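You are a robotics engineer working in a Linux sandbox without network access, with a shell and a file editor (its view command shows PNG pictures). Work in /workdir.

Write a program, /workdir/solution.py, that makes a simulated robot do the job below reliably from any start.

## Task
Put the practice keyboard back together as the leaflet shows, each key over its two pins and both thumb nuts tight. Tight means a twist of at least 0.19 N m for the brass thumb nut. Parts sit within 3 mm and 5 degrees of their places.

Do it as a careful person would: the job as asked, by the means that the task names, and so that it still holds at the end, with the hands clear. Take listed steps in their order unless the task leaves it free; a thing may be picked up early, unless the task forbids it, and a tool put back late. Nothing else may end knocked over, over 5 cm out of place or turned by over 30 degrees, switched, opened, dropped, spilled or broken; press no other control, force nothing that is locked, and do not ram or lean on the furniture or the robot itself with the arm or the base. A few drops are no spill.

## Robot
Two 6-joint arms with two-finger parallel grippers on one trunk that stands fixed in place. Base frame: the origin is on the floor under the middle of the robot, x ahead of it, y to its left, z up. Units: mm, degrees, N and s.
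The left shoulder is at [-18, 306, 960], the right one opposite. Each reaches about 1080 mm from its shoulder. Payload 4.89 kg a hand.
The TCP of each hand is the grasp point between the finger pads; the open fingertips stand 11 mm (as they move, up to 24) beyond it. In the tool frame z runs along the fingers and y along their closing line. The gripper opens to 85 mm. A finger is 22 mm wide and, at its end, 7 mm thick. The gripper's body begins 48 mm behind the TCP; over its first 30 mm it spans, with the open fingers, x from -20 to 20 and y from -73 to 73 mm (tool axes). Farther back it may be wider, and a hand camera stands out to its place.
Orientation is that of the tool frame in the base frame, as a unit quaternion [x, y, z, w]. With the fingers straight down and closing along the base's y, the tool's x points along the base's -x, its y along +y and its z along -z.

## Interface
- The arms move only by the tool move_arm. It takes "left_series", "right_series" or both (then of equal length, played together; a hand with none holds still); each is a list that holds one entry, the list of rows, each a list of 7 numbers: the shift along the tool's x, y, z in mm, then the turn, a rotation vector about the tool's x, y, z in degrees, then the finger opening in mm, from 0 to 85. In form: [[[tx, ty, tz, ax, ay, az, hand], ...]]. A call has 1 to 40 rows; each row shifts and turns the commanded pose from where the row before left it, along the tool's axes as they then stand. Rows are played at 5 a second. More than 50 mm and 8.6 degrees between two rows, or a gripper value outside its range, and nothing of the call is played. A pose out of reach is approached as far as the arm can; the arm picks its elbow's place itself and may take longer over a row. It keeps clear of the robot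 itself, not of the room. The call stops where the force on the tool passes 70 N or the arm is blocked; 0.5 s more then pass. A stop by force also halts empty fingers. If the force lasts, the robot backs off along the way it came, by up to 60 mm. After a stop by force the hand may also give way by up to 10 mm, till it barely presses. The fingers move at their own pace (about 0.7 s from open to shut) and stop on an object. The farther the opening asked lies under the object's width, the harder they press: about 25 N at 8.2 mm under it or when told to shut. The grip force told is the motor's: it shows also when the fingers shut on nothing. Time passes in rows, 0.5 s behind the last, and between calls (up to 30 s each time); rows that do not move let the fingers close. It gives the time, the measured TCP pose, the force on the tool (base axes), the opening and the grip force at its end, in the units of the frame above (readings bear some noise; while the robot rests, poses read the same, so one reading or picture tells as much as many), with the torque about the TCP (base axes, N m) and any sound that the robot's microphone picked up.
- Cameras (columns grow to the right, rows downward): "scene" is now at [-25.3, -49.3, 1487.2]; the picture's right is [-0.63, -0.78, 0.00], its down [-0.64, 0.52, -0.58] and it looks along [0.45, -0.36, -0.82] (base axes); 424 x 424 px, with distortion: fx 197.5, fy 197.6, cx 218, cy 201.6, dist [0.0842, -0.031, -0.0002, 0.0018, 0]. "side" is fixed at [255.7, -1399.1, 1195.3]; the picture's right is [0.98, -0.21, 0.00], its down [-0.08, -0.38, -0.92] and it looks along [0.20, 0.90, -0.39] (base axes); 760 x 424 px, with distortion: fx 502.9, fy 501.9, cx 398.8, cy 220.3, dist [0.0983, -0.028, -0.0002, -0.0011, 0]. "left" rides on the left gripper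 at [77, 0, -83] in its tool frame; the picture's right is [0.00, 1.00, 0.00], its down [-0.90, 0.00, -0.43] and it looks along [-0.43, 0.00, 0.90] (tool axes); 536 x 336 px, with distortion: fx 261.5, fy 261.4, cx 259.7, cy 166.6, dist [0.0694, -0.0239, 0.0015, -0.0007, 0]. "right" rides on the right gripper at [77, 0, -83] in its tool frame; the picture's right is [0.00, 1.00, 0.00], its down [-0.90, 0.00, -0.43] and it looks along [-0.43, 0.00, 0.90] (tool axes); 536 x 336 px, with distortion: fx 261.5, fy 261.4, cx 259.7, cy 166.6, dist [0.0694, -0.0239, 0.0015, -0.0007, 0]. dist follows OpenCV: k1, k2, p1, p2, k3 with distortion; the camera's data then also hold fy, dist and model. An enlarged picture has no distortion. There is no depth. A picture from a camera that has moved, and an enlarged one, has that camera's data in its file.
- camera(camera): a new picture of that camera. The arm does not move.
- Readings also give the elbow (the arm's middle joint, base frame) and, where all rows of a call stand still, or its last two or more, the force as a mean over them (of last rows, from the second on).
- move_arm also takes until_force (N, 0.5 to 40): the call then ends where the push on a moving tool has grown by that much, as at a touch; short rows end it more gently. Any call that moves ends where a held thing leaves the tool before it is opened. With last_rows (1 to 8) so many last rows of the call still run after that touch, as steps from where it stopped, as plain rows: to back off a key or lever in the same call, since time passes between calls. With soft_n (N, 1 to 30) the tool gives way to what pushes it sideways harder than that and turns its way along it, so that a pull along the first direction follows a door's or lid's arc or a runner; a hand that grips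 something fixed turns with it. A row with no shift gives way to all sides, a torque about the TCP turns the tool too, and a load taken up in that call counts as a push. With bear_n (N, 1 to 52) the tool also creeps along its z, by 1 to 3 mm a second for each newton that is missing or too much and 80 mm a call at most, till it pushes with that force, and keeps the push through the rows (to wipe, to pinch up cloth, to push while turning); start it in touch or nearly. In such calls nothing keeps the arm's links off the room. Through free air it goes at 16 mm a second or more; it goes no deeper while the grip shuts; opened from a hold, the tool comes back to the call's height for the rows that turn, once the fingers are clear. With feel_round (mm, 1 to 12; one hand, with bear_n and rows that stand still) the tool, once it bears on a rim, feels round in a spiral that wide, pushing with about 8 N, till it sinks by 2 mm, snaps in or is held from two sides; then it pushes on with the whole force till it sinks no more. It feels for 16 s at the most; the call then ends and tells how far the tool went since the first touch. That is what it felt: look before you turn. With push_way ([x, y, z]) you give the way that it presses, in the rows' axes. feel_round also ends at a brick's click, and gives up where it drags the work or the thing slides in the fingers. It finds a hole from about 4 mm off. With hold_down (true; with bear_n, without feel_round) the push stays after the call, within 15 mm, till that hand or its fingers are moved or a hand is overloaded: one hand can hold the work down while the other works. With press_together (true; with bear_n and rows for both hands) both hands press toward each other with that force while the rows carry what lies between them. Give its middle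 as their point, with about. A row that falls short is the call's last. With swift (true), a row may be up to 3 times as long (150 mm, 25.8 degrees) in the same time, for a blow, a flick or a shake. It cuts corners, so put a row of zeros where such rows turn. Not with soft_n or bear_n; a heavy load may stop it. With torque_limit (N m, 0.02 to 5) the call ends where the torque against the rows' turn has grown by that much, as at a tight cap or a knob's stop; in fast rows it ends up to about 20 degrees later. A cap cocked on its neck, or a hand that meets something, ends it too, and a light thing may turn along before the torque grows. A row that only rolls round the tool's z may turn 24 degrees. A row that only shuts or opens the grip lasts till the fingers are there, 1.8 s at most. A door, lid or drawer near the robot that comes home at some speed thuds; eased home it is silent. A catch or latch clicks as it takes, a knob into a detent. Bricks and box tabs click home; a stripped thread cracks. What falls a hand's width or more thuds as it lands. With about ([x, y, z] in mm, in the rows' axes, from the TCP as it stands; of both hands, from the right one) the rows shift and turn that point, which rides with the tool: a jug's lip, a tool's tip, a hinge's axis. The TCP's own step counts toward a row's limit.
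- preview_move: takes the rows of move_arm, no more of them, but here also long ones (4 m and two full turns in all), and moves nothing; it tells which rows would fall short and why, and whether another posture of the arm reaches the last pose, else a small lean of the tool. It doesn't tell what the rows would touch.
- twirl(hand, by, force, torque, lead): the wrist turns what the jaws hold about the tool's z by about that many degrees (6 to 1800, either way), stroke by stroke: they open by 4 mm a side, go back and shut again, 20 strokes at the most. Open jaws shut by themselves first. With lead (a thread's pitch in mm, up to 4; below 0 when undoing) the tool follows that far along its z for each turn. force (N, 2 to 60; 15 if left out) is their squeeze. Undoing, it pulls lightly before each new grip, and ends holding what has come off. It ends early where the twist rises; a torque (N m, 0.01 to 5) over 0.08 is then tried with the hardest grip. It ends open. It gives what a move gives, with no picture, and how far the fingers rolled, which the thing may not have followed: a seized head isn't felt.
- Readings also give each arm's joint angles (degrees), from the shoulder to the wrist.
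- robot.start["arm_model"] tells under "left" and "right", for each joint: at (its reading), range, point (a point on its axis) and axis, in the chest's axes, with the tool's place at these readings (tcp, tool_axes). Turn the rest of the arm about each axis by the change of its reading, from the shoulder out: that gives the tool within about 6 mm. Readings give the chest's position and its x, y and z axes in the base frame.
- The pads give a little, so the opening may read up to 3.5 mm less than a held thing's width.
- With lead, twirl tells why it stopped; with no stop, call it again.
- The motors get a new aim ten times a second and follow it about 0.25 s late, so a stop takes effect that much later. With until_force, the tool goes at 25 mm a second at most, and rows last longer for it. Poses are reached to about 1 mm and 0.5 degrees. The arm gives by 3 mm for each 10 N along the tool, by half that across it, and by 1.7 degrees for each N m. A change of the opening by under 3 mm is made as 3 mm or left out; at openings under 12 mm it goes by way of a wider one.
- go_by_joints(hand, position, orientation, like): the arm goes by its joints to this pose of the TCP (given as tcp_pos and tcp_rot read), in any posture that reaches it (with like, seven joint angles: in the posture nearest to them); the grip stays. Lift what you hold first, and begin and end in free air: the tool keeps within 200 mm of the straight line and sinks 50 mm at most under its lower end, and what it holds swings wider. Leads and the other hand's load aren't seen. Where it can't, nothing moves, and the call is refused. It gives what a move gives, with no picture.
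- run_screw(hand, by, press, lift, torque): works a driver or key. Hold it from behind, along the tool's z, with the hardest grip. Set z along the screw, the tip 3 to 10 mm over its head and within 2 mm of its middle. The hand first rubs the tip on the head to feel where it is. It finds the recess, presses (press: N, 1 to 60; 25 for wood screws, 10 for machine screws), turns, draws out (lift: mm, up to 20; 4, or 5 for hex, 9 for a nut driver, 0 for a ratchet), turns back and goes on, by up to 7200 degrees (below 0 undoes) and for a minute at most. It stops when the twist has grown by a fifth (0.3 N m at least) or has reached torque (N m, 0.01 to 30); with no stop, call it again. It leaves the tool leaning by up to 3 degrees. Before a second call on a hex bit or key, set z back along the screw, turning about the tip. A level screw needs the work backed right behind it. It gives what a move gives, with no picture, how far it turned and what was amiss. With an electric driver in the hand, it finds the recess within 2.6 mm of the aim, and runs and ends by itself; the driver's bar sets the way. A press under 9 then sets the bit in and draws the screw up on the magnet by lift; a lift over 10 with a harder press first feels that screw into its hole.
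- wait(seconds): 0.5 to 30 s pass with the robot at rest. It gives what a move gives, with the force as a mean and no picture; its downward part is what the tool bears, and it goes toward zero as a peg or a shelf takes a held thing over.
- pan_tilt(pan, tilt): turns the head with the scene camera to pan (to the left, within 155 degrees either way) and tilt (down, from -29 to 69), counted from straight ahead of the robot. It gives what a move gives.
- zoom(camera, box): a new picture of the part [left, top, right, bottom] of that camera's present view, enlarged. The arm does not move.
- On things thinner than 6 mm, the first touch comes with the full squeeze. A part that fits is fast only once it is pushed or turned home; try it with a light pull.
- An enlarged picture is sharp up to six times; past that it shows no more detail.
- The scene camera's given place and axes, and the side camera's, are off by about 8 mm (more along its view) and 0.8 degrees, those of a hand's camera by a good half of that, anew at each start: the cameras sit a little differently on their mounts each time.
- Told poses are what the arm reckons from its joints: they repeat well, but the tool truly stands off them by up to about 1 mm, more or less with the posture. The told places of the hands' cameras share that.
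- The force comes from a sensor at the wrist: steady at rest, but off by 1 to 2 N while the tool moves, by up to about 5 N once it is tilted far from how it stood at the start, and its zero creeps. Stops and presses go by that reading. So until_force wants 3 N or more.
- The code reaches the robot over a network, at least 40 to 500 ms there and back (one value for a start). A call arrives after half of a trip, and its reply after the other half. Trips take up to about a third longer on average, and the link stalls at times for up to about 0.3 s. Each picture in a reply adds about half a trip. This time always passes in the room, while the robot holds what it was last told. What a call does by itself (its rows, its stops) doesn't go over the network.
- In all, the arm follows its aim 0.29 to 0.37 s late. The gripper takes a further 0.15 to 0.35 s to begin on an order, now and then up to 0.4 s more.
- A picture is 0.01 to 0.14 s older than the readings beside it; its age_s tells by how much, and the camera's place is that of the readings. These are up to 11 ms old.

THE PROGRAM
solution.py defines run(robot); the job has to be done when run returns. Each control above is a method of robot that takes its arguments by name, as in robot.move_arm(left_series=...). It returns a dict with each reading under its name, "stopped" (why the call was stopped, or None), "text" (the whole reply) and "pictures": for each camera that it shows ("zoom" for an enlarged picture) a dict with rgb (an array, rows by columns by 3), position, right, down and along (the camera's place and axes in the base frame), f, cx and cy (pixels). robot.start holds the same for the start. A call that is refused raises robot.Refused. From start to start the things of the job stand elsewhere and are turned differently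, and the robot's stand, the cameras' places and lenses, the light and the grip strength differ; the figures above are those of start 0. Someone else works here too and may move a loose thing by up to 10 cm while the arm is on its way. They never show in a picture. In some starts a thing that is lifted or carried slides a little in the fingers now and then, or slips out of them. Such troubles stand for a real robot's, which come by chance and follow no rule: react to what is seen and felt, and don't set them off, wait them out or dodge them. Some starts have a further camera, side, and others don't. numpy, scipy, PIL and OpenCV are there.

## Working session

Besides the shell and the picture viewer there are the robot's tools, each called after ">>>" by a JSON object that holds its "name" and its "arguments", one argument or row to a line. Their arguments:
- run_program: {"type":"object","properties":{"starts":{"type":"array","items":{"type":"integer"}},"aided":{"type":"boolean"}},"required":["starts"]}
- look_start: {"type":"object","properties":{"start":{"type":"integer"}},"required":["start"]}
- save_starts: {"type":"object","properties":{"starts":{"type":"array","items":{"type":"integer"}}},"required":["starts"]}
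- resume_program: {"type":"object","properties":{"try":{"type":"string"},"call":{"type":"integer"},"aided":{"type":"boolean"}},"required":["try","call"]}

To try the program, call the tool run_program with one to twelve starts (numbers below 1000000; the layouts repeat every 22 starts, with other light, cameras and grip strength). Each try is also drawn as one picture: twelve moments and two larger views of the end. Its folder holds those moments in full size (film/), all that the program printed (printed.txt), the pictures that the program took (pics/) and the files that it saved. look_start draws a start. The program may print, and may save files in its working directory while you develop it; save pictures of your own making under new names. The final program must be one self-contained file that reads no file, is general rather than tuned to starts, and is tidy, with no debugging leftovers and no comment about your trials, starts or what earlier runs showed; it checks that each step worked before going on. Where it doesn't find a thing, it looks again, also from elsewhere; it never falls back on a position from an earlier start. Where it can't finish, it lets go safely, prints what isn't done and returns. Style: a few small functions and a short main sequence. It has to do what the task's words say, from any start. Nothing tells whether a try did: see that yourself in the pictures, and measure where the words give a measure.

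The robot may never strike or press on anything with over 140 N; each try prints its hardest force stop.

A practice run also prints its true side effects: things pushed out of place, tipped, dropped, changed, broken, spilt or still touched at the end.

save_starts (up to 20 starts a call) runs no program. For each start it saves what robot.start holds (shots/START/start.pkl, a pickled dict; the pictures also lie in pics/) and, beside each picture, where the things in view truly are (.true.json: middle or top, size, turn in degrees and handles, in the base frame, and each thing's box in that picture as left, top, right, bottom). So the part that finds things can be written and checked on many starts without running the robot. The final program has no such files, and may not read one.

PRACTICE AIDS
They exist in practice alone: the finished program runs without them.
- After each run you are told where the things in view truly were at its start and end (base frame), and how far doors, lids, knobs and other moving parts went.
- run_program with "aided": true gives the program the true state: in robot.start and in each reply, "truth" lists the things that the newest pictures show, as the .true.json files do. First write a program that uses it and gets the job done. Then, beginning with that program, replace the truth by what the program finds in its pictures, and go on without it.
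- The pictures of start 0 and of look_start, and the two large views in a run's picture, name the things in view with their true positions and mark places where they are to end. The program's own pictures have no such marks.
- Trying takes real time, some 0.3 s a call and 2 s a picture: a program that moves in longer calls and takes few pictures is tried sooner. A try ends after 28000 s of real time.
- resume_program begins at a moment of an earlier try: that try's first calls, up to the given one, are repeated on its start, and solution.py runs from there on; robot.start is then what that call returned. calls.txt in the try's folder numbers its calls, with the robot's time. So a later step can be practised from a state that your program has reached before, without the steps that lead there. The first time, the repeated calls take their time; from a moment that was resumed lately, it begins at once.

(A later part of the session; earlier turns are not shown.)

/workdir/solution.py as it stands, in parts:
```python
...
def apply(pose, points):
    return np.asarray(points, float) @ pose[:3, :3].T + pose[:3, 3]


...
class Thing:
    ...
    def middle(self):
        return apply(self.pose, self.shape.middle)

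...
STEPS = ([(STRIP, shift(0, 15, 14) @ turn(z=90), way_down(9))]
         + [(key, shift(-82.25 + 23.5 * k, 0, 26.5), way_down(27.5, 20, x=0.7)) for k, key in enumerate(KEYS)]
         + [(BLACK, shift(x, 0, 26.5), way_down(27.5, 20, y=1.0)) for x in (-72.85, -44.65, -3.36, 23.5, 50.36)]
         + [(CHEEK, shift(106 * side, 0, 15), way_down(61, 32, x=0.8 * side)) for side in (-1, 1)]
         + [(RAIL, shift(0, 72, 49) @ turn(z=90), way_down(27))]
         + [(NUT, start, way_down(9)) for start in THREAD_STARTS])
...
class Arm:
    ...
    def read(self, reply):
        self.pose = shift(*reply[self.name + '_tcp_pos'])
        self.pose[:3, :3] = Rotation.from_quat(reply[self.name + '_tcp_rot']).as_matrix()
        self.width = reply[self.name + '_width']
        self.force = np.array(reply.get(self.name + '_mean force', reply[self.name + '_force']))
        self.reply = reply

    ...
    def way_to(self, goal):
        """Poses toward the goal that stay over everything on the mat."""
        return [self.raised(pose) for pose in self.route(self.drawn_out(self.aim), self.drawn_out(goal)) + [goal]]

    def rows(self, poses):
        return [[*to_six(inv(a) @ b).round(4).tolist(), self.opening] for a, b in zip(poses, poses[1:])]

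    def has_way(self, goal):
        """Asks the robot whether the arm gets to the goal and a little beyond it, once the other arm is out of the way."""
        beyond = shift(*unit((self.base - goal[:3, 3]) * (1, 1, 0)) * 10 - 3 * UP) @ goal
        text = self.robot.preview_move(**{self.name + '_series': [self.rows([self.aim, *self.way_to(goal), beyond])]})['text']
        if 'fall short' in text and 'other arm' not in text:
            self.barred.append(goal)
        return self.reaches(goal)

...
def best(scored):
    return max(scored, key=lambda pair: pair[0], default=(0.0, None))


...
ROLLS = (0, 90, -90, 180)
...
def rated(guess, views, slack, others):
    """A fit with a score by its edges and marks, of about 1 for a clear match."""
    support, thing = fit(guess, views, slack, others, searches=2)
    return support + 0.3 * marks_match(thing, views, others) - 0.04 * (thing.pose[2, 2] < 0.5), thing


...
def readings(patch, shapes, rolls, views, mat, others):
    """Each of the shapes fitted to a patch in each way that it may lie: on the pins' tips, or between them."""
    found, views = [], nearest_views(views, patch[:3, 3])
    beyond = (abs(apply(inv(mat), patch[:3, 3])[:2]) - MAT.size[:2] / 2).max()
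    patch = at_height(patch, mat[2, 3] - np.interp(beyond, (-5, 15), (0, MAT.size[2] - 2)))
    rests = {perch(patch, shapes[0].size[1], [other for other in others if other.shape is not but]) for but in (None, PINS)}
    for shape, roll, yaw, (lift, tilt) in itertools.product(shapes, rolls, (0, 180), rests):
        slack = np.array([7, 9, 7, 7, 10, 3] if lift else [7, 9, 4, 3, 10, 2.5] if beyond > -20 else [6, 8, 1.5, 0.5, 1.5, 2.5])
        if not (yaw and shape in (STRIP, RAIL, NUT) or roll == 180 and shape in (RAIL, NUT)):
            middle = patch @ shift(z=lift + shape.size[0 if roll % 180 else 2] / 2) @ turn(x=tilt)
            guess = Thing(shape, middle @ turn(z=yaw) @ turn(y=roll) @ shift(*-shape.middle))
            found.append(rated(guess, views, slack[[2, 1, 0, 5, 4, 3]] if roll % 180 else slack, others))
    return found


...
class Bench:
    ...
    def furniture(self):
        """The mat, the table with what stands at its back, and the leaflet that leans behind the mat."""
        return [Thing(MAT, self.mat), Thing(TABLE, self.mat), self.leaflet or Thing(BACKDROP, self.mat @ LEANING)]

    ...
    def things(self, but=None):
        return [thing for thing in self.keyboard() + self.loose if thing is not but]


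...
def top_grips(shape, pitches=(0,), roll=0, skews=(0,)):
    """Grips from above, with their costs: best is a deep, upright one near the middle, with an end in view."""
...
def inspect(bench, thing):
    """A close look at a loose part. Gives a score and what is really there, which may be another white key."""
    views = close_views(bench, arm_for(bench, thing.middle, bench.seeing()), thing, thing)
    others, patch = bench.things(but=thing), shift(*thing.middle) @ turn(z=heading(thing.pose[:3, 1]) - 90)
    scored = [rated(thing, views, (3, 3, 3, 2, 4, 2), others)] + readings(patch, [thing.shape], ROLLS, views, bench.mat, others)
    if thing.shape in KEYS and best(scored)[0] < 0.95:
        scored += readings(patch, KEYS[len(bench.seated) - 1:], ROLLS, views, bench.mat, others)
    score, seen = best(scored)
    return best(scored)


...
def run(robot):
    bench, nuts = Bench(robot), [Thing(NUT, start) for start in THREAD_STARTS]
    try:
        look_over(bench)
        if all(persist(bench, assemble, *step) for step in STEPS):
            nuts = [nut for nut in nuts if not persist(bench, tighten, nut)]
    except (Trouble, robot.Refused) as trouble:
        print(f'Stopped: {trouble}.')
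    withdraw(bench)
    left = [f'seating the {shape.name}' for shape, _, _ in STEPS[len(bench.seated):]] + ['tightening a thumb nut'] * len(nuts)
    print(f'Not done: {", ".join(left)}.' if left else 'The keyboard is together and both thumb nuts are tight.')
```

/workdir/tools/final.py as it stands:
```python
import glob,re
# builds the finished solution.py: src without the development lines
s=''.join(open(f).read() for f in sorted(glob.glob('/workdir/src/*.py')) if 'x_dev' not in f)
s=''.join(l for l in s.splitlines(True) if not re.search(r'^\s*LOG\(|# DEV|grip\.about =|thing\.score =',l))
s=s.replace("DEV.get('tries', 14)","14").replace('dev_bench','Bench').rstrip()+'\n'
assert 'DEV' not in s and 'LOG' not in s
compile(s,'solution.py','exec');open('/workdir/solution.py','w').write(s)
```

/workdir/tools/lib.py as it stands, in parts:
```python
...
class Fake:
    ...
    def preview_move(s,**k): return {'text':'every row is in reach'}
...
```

```bash
cd /workdir && sed -n 690,1020p solution.py
```

```text
        width, _, height = alike[0].size
        grids = {lift: ground_grid(mat @ shift(0, 65, lift + height / 2 - 2), 500, 280, 2.5) for lift in LIFTS}
        votes_at = functools.cache(lambda lift: colour_votes(views, grids[lift], colour))
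        for lift, rolls, enough, apart in ((0, ROLLS[:1], CLEAR, 0.7), (0, ROLLS, FAIR, 0.7), (0, ROLLS, FAIR, 0.25),
                                           *((lift, ROLLS, FAIR, 0.5) for lift in LIFTS[1:]),
                                           *((lift, ROLLS, FAINT, 0.5 if lift else 0.25) for lift in LIFTS)):
            if not alike or enough < least:
                continue
            grid, votes = grids[lift], votes_at(lift)
            for thing in known + found:
                votes[votes > 0] *= thing.distance(grid[votes > 0]) > 4
            spots = (spot for spot in patches(votes, grid, width, length, apart) if leaflet.distance(spot[None, :3, 3]) > 12)
            scored = [pair for patch in itertools.islice(spots, len(alike) + 3)
                      for pair in readings(patch, list(dict.fromkeys(alike)), rolls, views, mat, known + found)]
            for score, thing in sorted(scored, key=lambda pair: -pair[0]):
                if score > enough and thing.shape in alike and not any(map(thing.overlaps, known + found + [leaflet])):
                    found.append(thing)
                    alike.remove(thing.shape)
    return found


def spot_leaflet(views, mat):
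    """Finds the leaflet, which leans behind the mat, by its foot and its sides."""
    return best(fit(Thing(LEAFLET, mat @ shift(u, v) @ LEANING), views, (9, 9, 4, 1, 1, 2), searches=3)
                for u in range(-160, 161, 20) for v in (0, 20))


def spot_frame(views, mat):
    """Finds the key frame by the wider of its red felts."""
    grid = ground_grid(mat @ shift(z=29), 500, 260, 2.5)
    spots = itertools.islice(patches(colour_votes(views, grid, 'red'), grid, 58, 188), 1)
    return best(fit(Thing(FRAME, at_height(patch, mat[2, 3] + 3) @ turn(z=yaw) @ shift(y=37)),
                    nearest_views(views, patch[:3, 3]), (8, 8, 6, 1, 1, 2), searches=2)
                for patch in spots for yaw in (90, -90))


# ---------------------------------------------------------------- planning

BACK_OFF = 130.0
Pick = namedtuple('Pick', 'arm part grip play')  # the play is how much wider than the part the fingers open


class Bench:
    """The arms, the poses of the mat and the key frame, and the parts. Seated ones are given in the frame's axes."""

    def __init__(self, robot):
        self.robot, self.arms = robot, [Arm(robot, 'right'), Arm(robot, 'left')]
        self.mat = self.frame = self.leaflet = None
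        self.loose, self.seated, self.built = [], [], FRAME
        self.survey_columns = itertools.cycle((5, 6, 7, 8))

    def add_seated(self, part):
        self.seated.append(part)
        self.built = joined([Thing(FRAME, shift())] + self.seated)

    def missing(self):
        found = Counter(part.shape for part in self.seated + self.loose)
        return list((Counter(step[0] for step in STEPS) - found).elements())

    def lift_bars(self):
        for arm in self.arms:
            arm.barred.clear()

    def other(self, arm):
        return self.arms[arm is self.arms[0]]

    def seeing(self):
        return [arm for arm in self.arms if arm.calibrated]

    def furniture(self):
        """The mat, the table with what stands at its back, and the leaflet that leans behind the mat."""
        return [Thing(MAT, self.mat), Thing(TABLE, self.mat), self.leaflet or Thing(BACKDROP, self.mat @ LEANING)]

    def keyboard(self):
        return [Thing(self.built, self.frame), Thing(PINS, self.frame)]

    def things(self, but=None):
        return [thing for thing in self.keyboard() + self.loose if thing is not but]


@functools.cache
def hand_shape(opening):
    return Shape('hand', None, hand_boxes(opening), spacing=8)


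def has_room(arm, pose, opening, obstacles, margin):
    """Whether the arm reaches the pose with its hand and wrist clear of the obstacles."""
    if not arm.reaches(pose):
        return False
    hand, wrist = Thing(hand_shape(round(opening)), pose), arm.posture(pose)[3]
    return all(thing.distance(wrist).min() > 68 and (thing.distance(pose[None, :3, 3]) > 220 or hand.gap(thing) > margin)
               for thing in obstacles)


def comes_down(arm, pose, opening, obstacles, margin):
    """Whether the hand can come down to the pose, clear of the obstacles and of the robot itself."""
    return arm.reaches(shift(z=100) @ pose) and has_room(arm, pose, opening, obstacles, margin) and arm.has_way(pose)


def keeps_off(arm, pose, other):
    """Whether a hand and its wrist stay clear of the other arm's shoulder."""
    points = np.vstack([apply(pose, hand_shape(40).corners), arm.posture(pose)[3]])
    return norm((points - other.base)[:, :2], axis=1).min() > 290


class Grip:
    """A way to hold a part: the tool's pose in the part's axes, the width between the fingers, and the part's
    pose in the tool's axes. Fingers that close askew swivel the part into line with them."""

    def __init__(self, spot, way, width, skew=0):
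        tool = way @ shift(z=-tip_reach(width))
        self.pose, self.width, self.held = spot @ turn(z=skew) @ tool, width, inv(spot @ tool)
        self.span = (width + 22 * abs(np.sin(np.radians(skew)))) / np.cos(np.radians(skew))


def roll_of(pose):
    """How far round its length from its top the side lies that a part turns up."""
    return max(ROLLS, key=lambda roll: (pose @ turn(y=roll))[2, 2])


def top_grips(shape, pitches=(0,), roll=0, skews=(0,)):
    """Grips from above, with their costs: best is a deep, upright one near the middle, with an end in view."""
    depths = [depth for depth in (9, 7, 5.5) if depth < shape.size[2] - 2]
    for box in shape.boxes if shape in KEYS else shape.boxes[-1:]:
        box = np.r_[box[:4], 0, shape.size[2]] if roll else box
        width, height = (box[1::2] - box[::2])[[2, 0] if roll % 180 else [0, 2]]
        places = [y for y in range(-100, 101, 10) if box[2] + 12 <= y <= box[3] - 8 or y == 0 == box[2] + box[3]]
        for y, depth, flip, pitch, skew in itertools.product(places, depths, (0, 180), pitches, skews):
            unseen = max(0.0, abs(shape.middle[1] + shape.size[1] / 2 * (1 if flip else -1) - y) - 76)
            cost = abs(y - shape.middle[1]) / 10 + unseen / 3 + (abs(pitch) + abs(skew)) / 5 - depth * 0.7 + (not flip)
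            toe = 8 * np.sign(pitch) * bool(skew)
            lift = height / 2 - depth + (8 - abs(toe)) * abs(np.sin(np.radians(pitch)))
            spot = shift(box[:2].mean(), y, box[4:].mean()) @ turn(y=roll) @ shift(z=lift)
            grip = Grip(spot, turn(z=flip + 90) @ DOWN @ turn(y=pitch) @ shift(toe), width, skew)
            yield cost, grip


def end_grip(shape, end, flip):
    """A grip on one end (1 or -1) of a part, with the fingers in line with it."""
    box = max(shape.boxes, key=lambda box: (box[2:4] * end).max())
    spot = shift(box[:2].mean(), end * ((box[2:4] * end).max() - 20), box[4:].mean())
    return Grip(spot, turn(x=90 * end) @ turn(z=90 + flip), box[1] - box[0])


def cheapest_first(options):
    return [option[1:] for option in sorted(options, key=lambda option: option[0])]


def twins(thing):
    """The poses in which a part fills the same room."""
    return [thing.pose @ turn(z=yaw) for yaw in TWINS.get(thing.shape, (0,))]


def way_in(arm, thing, grip, play, obstacles, margin):
    """The thing in a twin pose at which the hand can come down to the grip with that much play, if there is one."""
    for pose in sorted(twins(thing), key=lambda twin: abs(arm.posture(twin @ grip.pose)[2])):
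        if comes_down(arm, pose @ grip.pose, grip.span + play, obstacles, margin):
            return Thing(thing.shape, pose)
    return None


def plan_transfer(bench, thing, seat):
    """A pick that suits a part both where it lies and at its seat, the tool's pose there, and how far
    over the seat the fingers have to let go."""
    around = bench.furniture() + bench.things(but=thing)
    pitches, drops = ((0,), (2.5,)) if thing.shape is NUT else ((0, -10, 10, -20, 20), (0.5, 1.5, 3.5, 5, 6.5))
    options = [(cost + drop * 0.4 + (14 - play) / 2 + norm(thing.middle - arm.base) / 200, arm, grip, play, drop)
               for cost, grip in top_grips(thing.shape, pitches) for arm in bench.seeing()
               for play in (14, 7) for drop in drops]
    at_part = functools.cache(lambda arm, grip, play: way_in(arm, thing, grip, play, around, 1.5))
    at_seat = functools.cache(lambda arm, grip, drop: way_in(
        arm, Thing(thing.shape, bench.frame @ shift(z=drop) @ seat), grip, 4, around, 0.6))
    for arm, grip, play, drop in cheapest_first(options):
        if at_part(arm, grip, play) and at_seat(arm, grip, drop):
            return Pick(arm, at_part(arm, grip, play), grip, play), at_seat(arm, grip, drop).pose @ grip.pose, drop
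    return None


def swivels_freely(bench, thing, grip, around):
    """Whether a part lies on the mat and stays clear of the rest while that grip turns it."""
    swivel = to_six(grip.held @ grip.pose)
    swept = [Thing(thing.shape, thing.pose @ grip.pose @ from_six(swivel * t) @ inv(grip.pose)) for t in (0.3, 0.6, 1)]
    on_mat = (abs(apply(inv(bench.mat), thing.middle)[:2]) < MAT.size[:2] / 2).all()
    return on_mat and all(part.gap(other) > 2 for part in swept for other in around[2:])


def plan_lift(bench, thing):
    """A pick for just lifting a part, however far off it lies."""
    around = bench.furniture() + bench.things(but=thing)
    for skews in ((0,), (-15, 15, -25, 25, -35, 35, -45, 45, -55, 55)):
        options = [(cost + abs(grip.pose[1, 3]) / 3 + (14 - play) / 2 + norm(thing.middle - arm.base) / 200, arm, grip, play)
                   for cost, grip in top_grips(thing.shape, (-45, -38, -30, -15, 0, 15, 30, 38, 45), roll_of(thing.pose), skews)
                   for arm in bench.seeing() for play in (14, 7) if grip.span + play <= WIDE_OPEN]
        for arm, grip, play in cheapest_first(options):
            part = way_in(arm, thing, grip, play, around, 1.5)
            if part and (skews == (0,) or swivels_freely(bench, part, grip, around)):
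                return Pick(arm, part, grip, play)
    return None


def plan_drag(bench, thing):
    """An arm, and the poses from and to which its shut fingertips draw a part that is too far off to grip."""
    arm, box = min(bench.seeing(), key=lambda arm: norm(thing.middle - arm.base)), thing.shape.boxes[-1]
    around = bench.furniture() + bench.things(but=thing)
    spots = apply(thing.pose, [(box[:2].mean(), y, thing.shape.middle[2]) for y in np.linspace(box[2] + 3, box[3] - 3, 15)[1:-1]])
    outward = heading(thing.middle - arm.base)
    for spot, pitch, yaw, flip, way in cheapest_first(
            (norm(spot - arm.base) + pitch + abs(yaw) / 5 + abs(way) / 3 + 10 * (not flip), spot, pitch, yaw, flip, way)
            for spot in spots for pitch in (30, 38, 45, 50) for yaw in range(-30, 31, 10) for flip in (0, 180)
            for way in (0, -30, 30)):
        start = (shift(*spot[:2], thing.corners[:, 2].max()) @ turn(z=outward + yaw) @ turn(y=-pitch) @ DOWN
                 @ shift(-11, 0, -tip_reach(0)) @ turn(z=flip))
        end = shift(*apply(turn(z=outward + way), (-60, 0, 0))) @ start
        if all(has_room(arm, pose, 0, around, 3) for pose in (start, end, shift(z=80) @ end)):
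            return arm, start, end
    return None


def plan_put_down(bench, arm, roll):
    """The held part as it would lie, rolled that far, on a free place of the mat within the arm's easy reach."""
    shape, around = arm.held.shape, bench.furniture() + bench.things()
    spots = ground_grid(bench.mat, 420, 160, 20).reshape(-1, 3)
    spots = spots[np.min([thing.distance(spots) for thing in around[2:]], 0) > 20]
    costs = norm(spots - arm.aim[:3, 3], axis=1) + 8 * np.maximum(abs(norm((spots - arm.base)[:, :2], axis=1) - 600), 210)
    facing = heading((arm.aim @ arm.held.pose)[:3, 1]) - 90
    for spot, yaw, room in cheapest_first((cost + abs(yaw) - 20 * room, spot, yaw, room) for cost, spot in zip(costs, spots)
                                          for yaw in range(-180, 180, 15) for room in (30, 17, 6)):
        part = Thing(shape, shift(*spot) @ turn(z=facing + yaw) @ turn(y=-roll) @ shift(*-shape.middle))
        part.pose = shift(z=spot[2] - part.corners[:, 2].min()) @ part.pose
        if ((abs(apply(inv(bench.mat), part.corners)[:, :2]) < MAT.size[:2] / 2 - 5).all()
                and all(part.gap(other) > room for other in around[2:])
                and comes_down(arm, part.pose @ inv(arm.held.pose), arm.width + 10, around, 0.5)):
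            return part
    raise Trouble(f'there is no free place for the {shape.name}')


def plan_turn_over(bench, arm, roll):
    """Where over the mat the other arm can take the held part by an end and roll it upright, for this arm to take
    it back from above: the part's pose before and after, and the two grips."""
    helper, shape, around = bench.other(arm), arm.held.shape, bench.furniture() + bench.things()
    options = [(abs(norm(spot - helper.base) - 850) + abs(yaw) * 2 + height - slope * 3, spot + height * UP, yaw, slope)
               for spot in ground_grid(bench.mat, 360, 120, 60).reshape(-1, 3)
               for height in (130, 180) for yaw in (0, -20, 20) for slope in (30, 15, 0)]
    regrips = [grip for grip, in cheapest_first(top_grips(shape))[:12]]

    def serves(tool, other_hand):
        return arm.reaches(shift(*after[:3, 2] * 70) @ tool) and has_room(arm, tool, 50, around + [other_hand], 12)

    for (spot, yaw, slope), end, flip in itertools.product(cheapest_first(options), (1, -1), (0, 180)):
        hold = end_grip(shape, end, flip)
        after = (shift(*spot) @ turn(z=heading(helper.base - spot) - 90 * end + yaw) @ turn(x=slope * end)
                 @ shift(*-shape.middle))
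        before = after @ shift(*hold.pose[:3, 3]) @ turn(y=-roll) @ shift(*-hold.pose[:3, 3])
        hands = [Thing(hand_shape(40), part @ hold.pose) for part in (before, after)]
        poses = [hand.pose @ shift(z=-back) for hand in hands for back in (0, BACK_OFF)]
        if (all(keeps_off(helper, pose, arm) and has_room(helper, pose, 40, around, 20) for pose in poses)
                and serves(before @ inv(arm.held.pose), hands[0])):
            for regrip in regrips:
                if serves(after @ regrip.pose, hands[1]):
                    return before, after, hold, regrip
    raise Trouble(f'the {shape.name} cannot be turned upright')


# ---------------------------------------------------------------- looking round

def rise(arm, **options):
    """Straight up, till the hand and what it holds are over everything on the mat."""
    if arm.raised(arm.aim)[2, 3] > arm.aim[2, 3] + 1:
        arm.go(arm.raised(arm.aim), **options)


def cruise(arm, goal, opening=None):
    """Takes the hand to a pose, or as far down toward it as is clear of everything on the mat."""
    rise(arm)
    arm.go(*arm.way_to(goal), opening=opening, rest=2)
    off = to_six(inv(arm.aim) @ arm.pose)
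    if norm(off[:3]) > 3:
        arm.aim = shift(*(arm.pose - arm.aim)[:3, 3]) @ arm.aim @ turn(*off[3:] / 2)


def park(arm):
    home = shift(330, arm.side * 640, 1100) @ turn(z=arm.side * 30) @ DOWN
    if norm((arm.aim - home)[:3, 3]) > 20:
        arm.go(at_height(arm.aim, max(arm.aim[2, 3], 1000)))
        cruise(arm, home)


def travel(bench, arm, goal, opening=None):
    park(bench.other(arm))
    cruise(arm, goal, opening)


def view_from(bench, arm, target, far, yaw, tilt=(0, 0, 0), aside=0.0, points=None):
    """Looks at the target from a pose as near to the wanted one as the arm and the room allow."""
    inward = np.cross(unit((target - arm.base) * (1, 1, 0)), UP)
    sight = shift(*-apply(CAMERA, (aside, -0.18 * far, far)))
    for lean, spin in cheapest_first((abs(lean) + abs(spin) / 5, lean, spin)
                                     for lean in range(-30, 50, 10) for spin in range(-175, 180, 25)):
        pose = shift(*target) @ turn(*inward * lean) @ turn(*tilt) @ turn(z=yaw + spin) @ DOWN @ sight
        if has_room(arm, pose, WIDE_OPEN, bench.furniture(), 40) and arm.has_way(pose):
            with suppress(OutOfReach):
                travel(bench, arm, pose, None if arm.held else WIDE_OPEN)
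                return [arm.look(points)]
    return []


def arm_for(bench, point, arms):
    """The arm nearest to a point, with a preference for the one nearest to the mat."""
    main = min(arms, key=lambda arm: norm(bench.mat[:3, 3] - arm.base))
    return min(arms, key=lambda arm: norm(point - arm.base) - 200 * (arm is main))


def arm_at_frame(bench):
    return min(bench.seeing(), key=lambda arm: norm((arm.pose - bench.frame)[:3, 3]) - 1000 * bool(arm.held))


def wide_views(bench, spots, arms, far=330):
    """Whole pictures of spots on the mat, first with one arm and then with the other."""
    spots = apply(bench.mat, [(u, v, 0) for u, v in spots])
    return [view for arm in arms for spot in spots if arm_for(bench, spot, arms) is arm
            for view in view_from(bench, arm, spot, far, heading(bench.mat[:3, 1]))]


def survey(bench, arms):
    """Pictures of the whole mat and its surroundings, each time from other places."""
    columns = next(bench.survey_columns)
    spots = [(u, v) for k, u in enumerate(np.linspace(420, -420, columns)) for v in (-130, 130)[::1 - 2 * (k % 2)]]
    return wide_views(bench, spots, arms, far=430 - 20 * columns)


def close_views(bench, arm, thing, base):
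```

```bash
cd /workdir && cp -r src bak/v9 && cp solution.py /tmp/sol_before.py && cat > tools/e1.py <<'EOF'
import glob
def sub(a,b):
    hits=[f for f in glob.glob('/workdir/src/*.py') if a in open(f).read()]
    assert len(hits)==1,(a,hits)
    s=open(hits[0]).read(); assert s.count(a)==1
    open(hits[0],'w').write(s.replace(a,b))
sub("    score, seen = best(scored)\n    LOG('close'","    score, seen = best(scored)  # DEV\n    LOG('close'")
sub("""        text = self.robot.preview_move(**{self.name + '_series': [self.rows([self.aim, *self.way_to(goal), beyond])]})['text']
""","""        rows = self.rows([self.aim, *self.way_to(goal), beyond])
        text = self.robot.preview_move(**{self.name + '_series': [rows]})['text']
""")
sub("""        slack = np.array([7, 9, 7, 7, 10, 3] if lift else [7, 9, 4, 3, 10, 2.5] if beyond > -20 else [6, 8, 1.5, 0.5, 1.5, 2.5])
""","""        slack = np.array([7, 9, 7, 7, 10, 3] if lift else
                         [7, 9, 4, 3, 10, 2.5] if beyond > -20 else [6, 8, 1.5, 0.5, 1.5, 2.5])
""")
sub("""    around = bench.furniture() + bench.things(but=thing)
    for skews in (""","""    around, pitches = bench.furniture() + bench.things(but=thing), (-45, -38, -30, -15, 0, 15, 30, 38, 45)
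    for skews in (""")
sub("top_grips(thing.shape, (-45, -38, -30, -15, 0, 15, 30, 38, 45), roll_of","top_grips(thing.shape, pitches, roll_of")
sub("""    spots = apply(thing.pose, [(box[:2].mean(), y, thing.shape.middle[2]) for y in np.linspace(box[2] + 3, box[3] - 3, 15)[1:-1]])
""","""    places = np.linspace(box[2] + 3, box[3] - 3, 15)[1:-1]
    spots = apply(thing.pose, [(box[:2].mean(), y, thing.shape.middle[2]) for y in places])
""")
sub("""    scored = [rated(thing, views, (3, 3, 3, 2, 4, 2), others)] + readings(patch, [thing.shape], ROLLS, views, bench.mat, others)
""","""    scored = [rated(thing, views, (3, 3, 3, 2, 4, 2), others)]
    scored += readings(patch, [thing.shape], ROLLS, views, bench.mat, others)
""")
sub("""    left = [f'seating the {shape.name}' for shape, _, _ in STEPS[len(bench.seated):]] + ['tightening a thumb nut'] * len(nuts)
""","""    left = [f'seating the {shape.name}' for shape, _, _ in STEPS[len(bench.seated):]]
    left += ['tightening a thumb nut'] * len(nuts)
""")
EOF
python tools/e1.py && python tools/final.py && diff /tmp/sol_before.py solution.py; python - <<'EOF'
import ast,builtins,symtable
src=open('/workdir/solution.py').read()
ns={};exec(compile(src,'s','exec'),ns)
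# undefined globals and unused locals
def walk(t):
    for s in t.get_symbols():
        if t.get_type()!='module' and s.is_global() and s.get_name() not in ns and not hasattr(builtins,s.get_name()): print('undef',t.get_name(),s.get_name())
    for c in t.get_children(): walk(c)
walk(symtable.symtable(src,'s','exec'))
tree=ast.parse(src)
for f in ast.walk(tree):
    if isinstance(f,ast.FunctionDef):
        st={n.id for n in ast.walk(f) if isinstance(n,ast.Name) and isinstance(n.ctx,ast.Store)}|{a.arg for a in f.args.args}
        ld={n.id for n in ast.walk(f) if isinstance(n,ast.Name) and isinstance(n.ctx,ast.Load)}
        u=st-ld-{'_','self'}
        if u: print('unused',f.name,u)
import re
for n in tree.body:
    names=[n.name] if hasattr(n,'name') else [x.id for x in ast.walk(n) if isinstance(x,ast.Name) and isinstance(x.ctx,ast.Store)]
    for k in names:
        if len(re.findall(r'\b'+k+r'\b',src))<2: print('unused global',k)
EOF
```

```text
374c374,375
<         text = self.robot.preview_move(**{self.name + '_series': [self.rows([self.aim, *self.way_to(goal), beyond])]})['text']
---
>         rows = self.rows([self.aim, *self.way_to(goal), beyond])
>         text = self.robot.preview_move(**{self.name + '_series': [rows]})['text']
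676c677,678
<         slack = np.array([7, 9, 7, 7, 10, 3] if lift else [7, 9, 4, 3, 10, 2.5] if beyond > -20 else [6, 8, 1.5, 0.5, 1.5, 2.5])
---
>         slack = np.array([7, 9, 7, 7, 10, 3] if lift else
>                          [7, 9, 4, 3, 10, 2.5] if beyond > -20 else [6, 8, 1.5, 0.5, 1.5, 2.5])
878c880
<     around = bench.furniture() + bench.things(but=thing)
---
>     around, pitches = bench.furniture() + bench.things(but=thing), (-45, -38, -30, -15, 0, 15, 30, 38, 45)
881c883
<                    for cost, grip in top_grips(thing.shape, (-45, -38, -30, -15, 0, 15, 30, 38, 45), roll_of(thing.pose), skews)
---
>                    for cost, grip in top_grips(thing.shape, pitches, roll_of(thing.pose), skews)
894c896,897
<     spots = apply(thing.pose, [(box[:2].mean(), y, thing.shape.middle[2]) for y in np.linspace(box[2] + 3, box[3] - 3, 15)[1:-1]])
---
>     places = np.linspace(box[2] + 3, box[3] - 3, 15)[1:-1]
>     spots = apply(thing.pose, [(box[:2].mean(), y, thing.shape.middle[2]) for y in places])
1093c1096,1097
<     scored = [rated(thing, views, (3, 3, 3, 2, 4, 2), others)] + readings(patch, [thing.shape], ROLLS, views, bench.mat, others)
---
>     scored = [rated(thing, views, (3, 3, 3, 2, 4, 2), others)]
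>     scored += readings(patch, [thing.shape], ROLLS, views, bench.mat, others)
1096d1099
<     score, seen = best(scored)
1474c1477,1478
<     left = [f'seating the {shape.name}' for shape, _, _ in STEPS[len(bench.seated):]] + ['tightening a thumb nut'] * len(nuts)
---
>     left = [f'seating the {shape.name}' for shape, _, _ in STEPS[len(bench.seated):]]
>     left += ['tightening a thumb nut'] * len(nuts)
```

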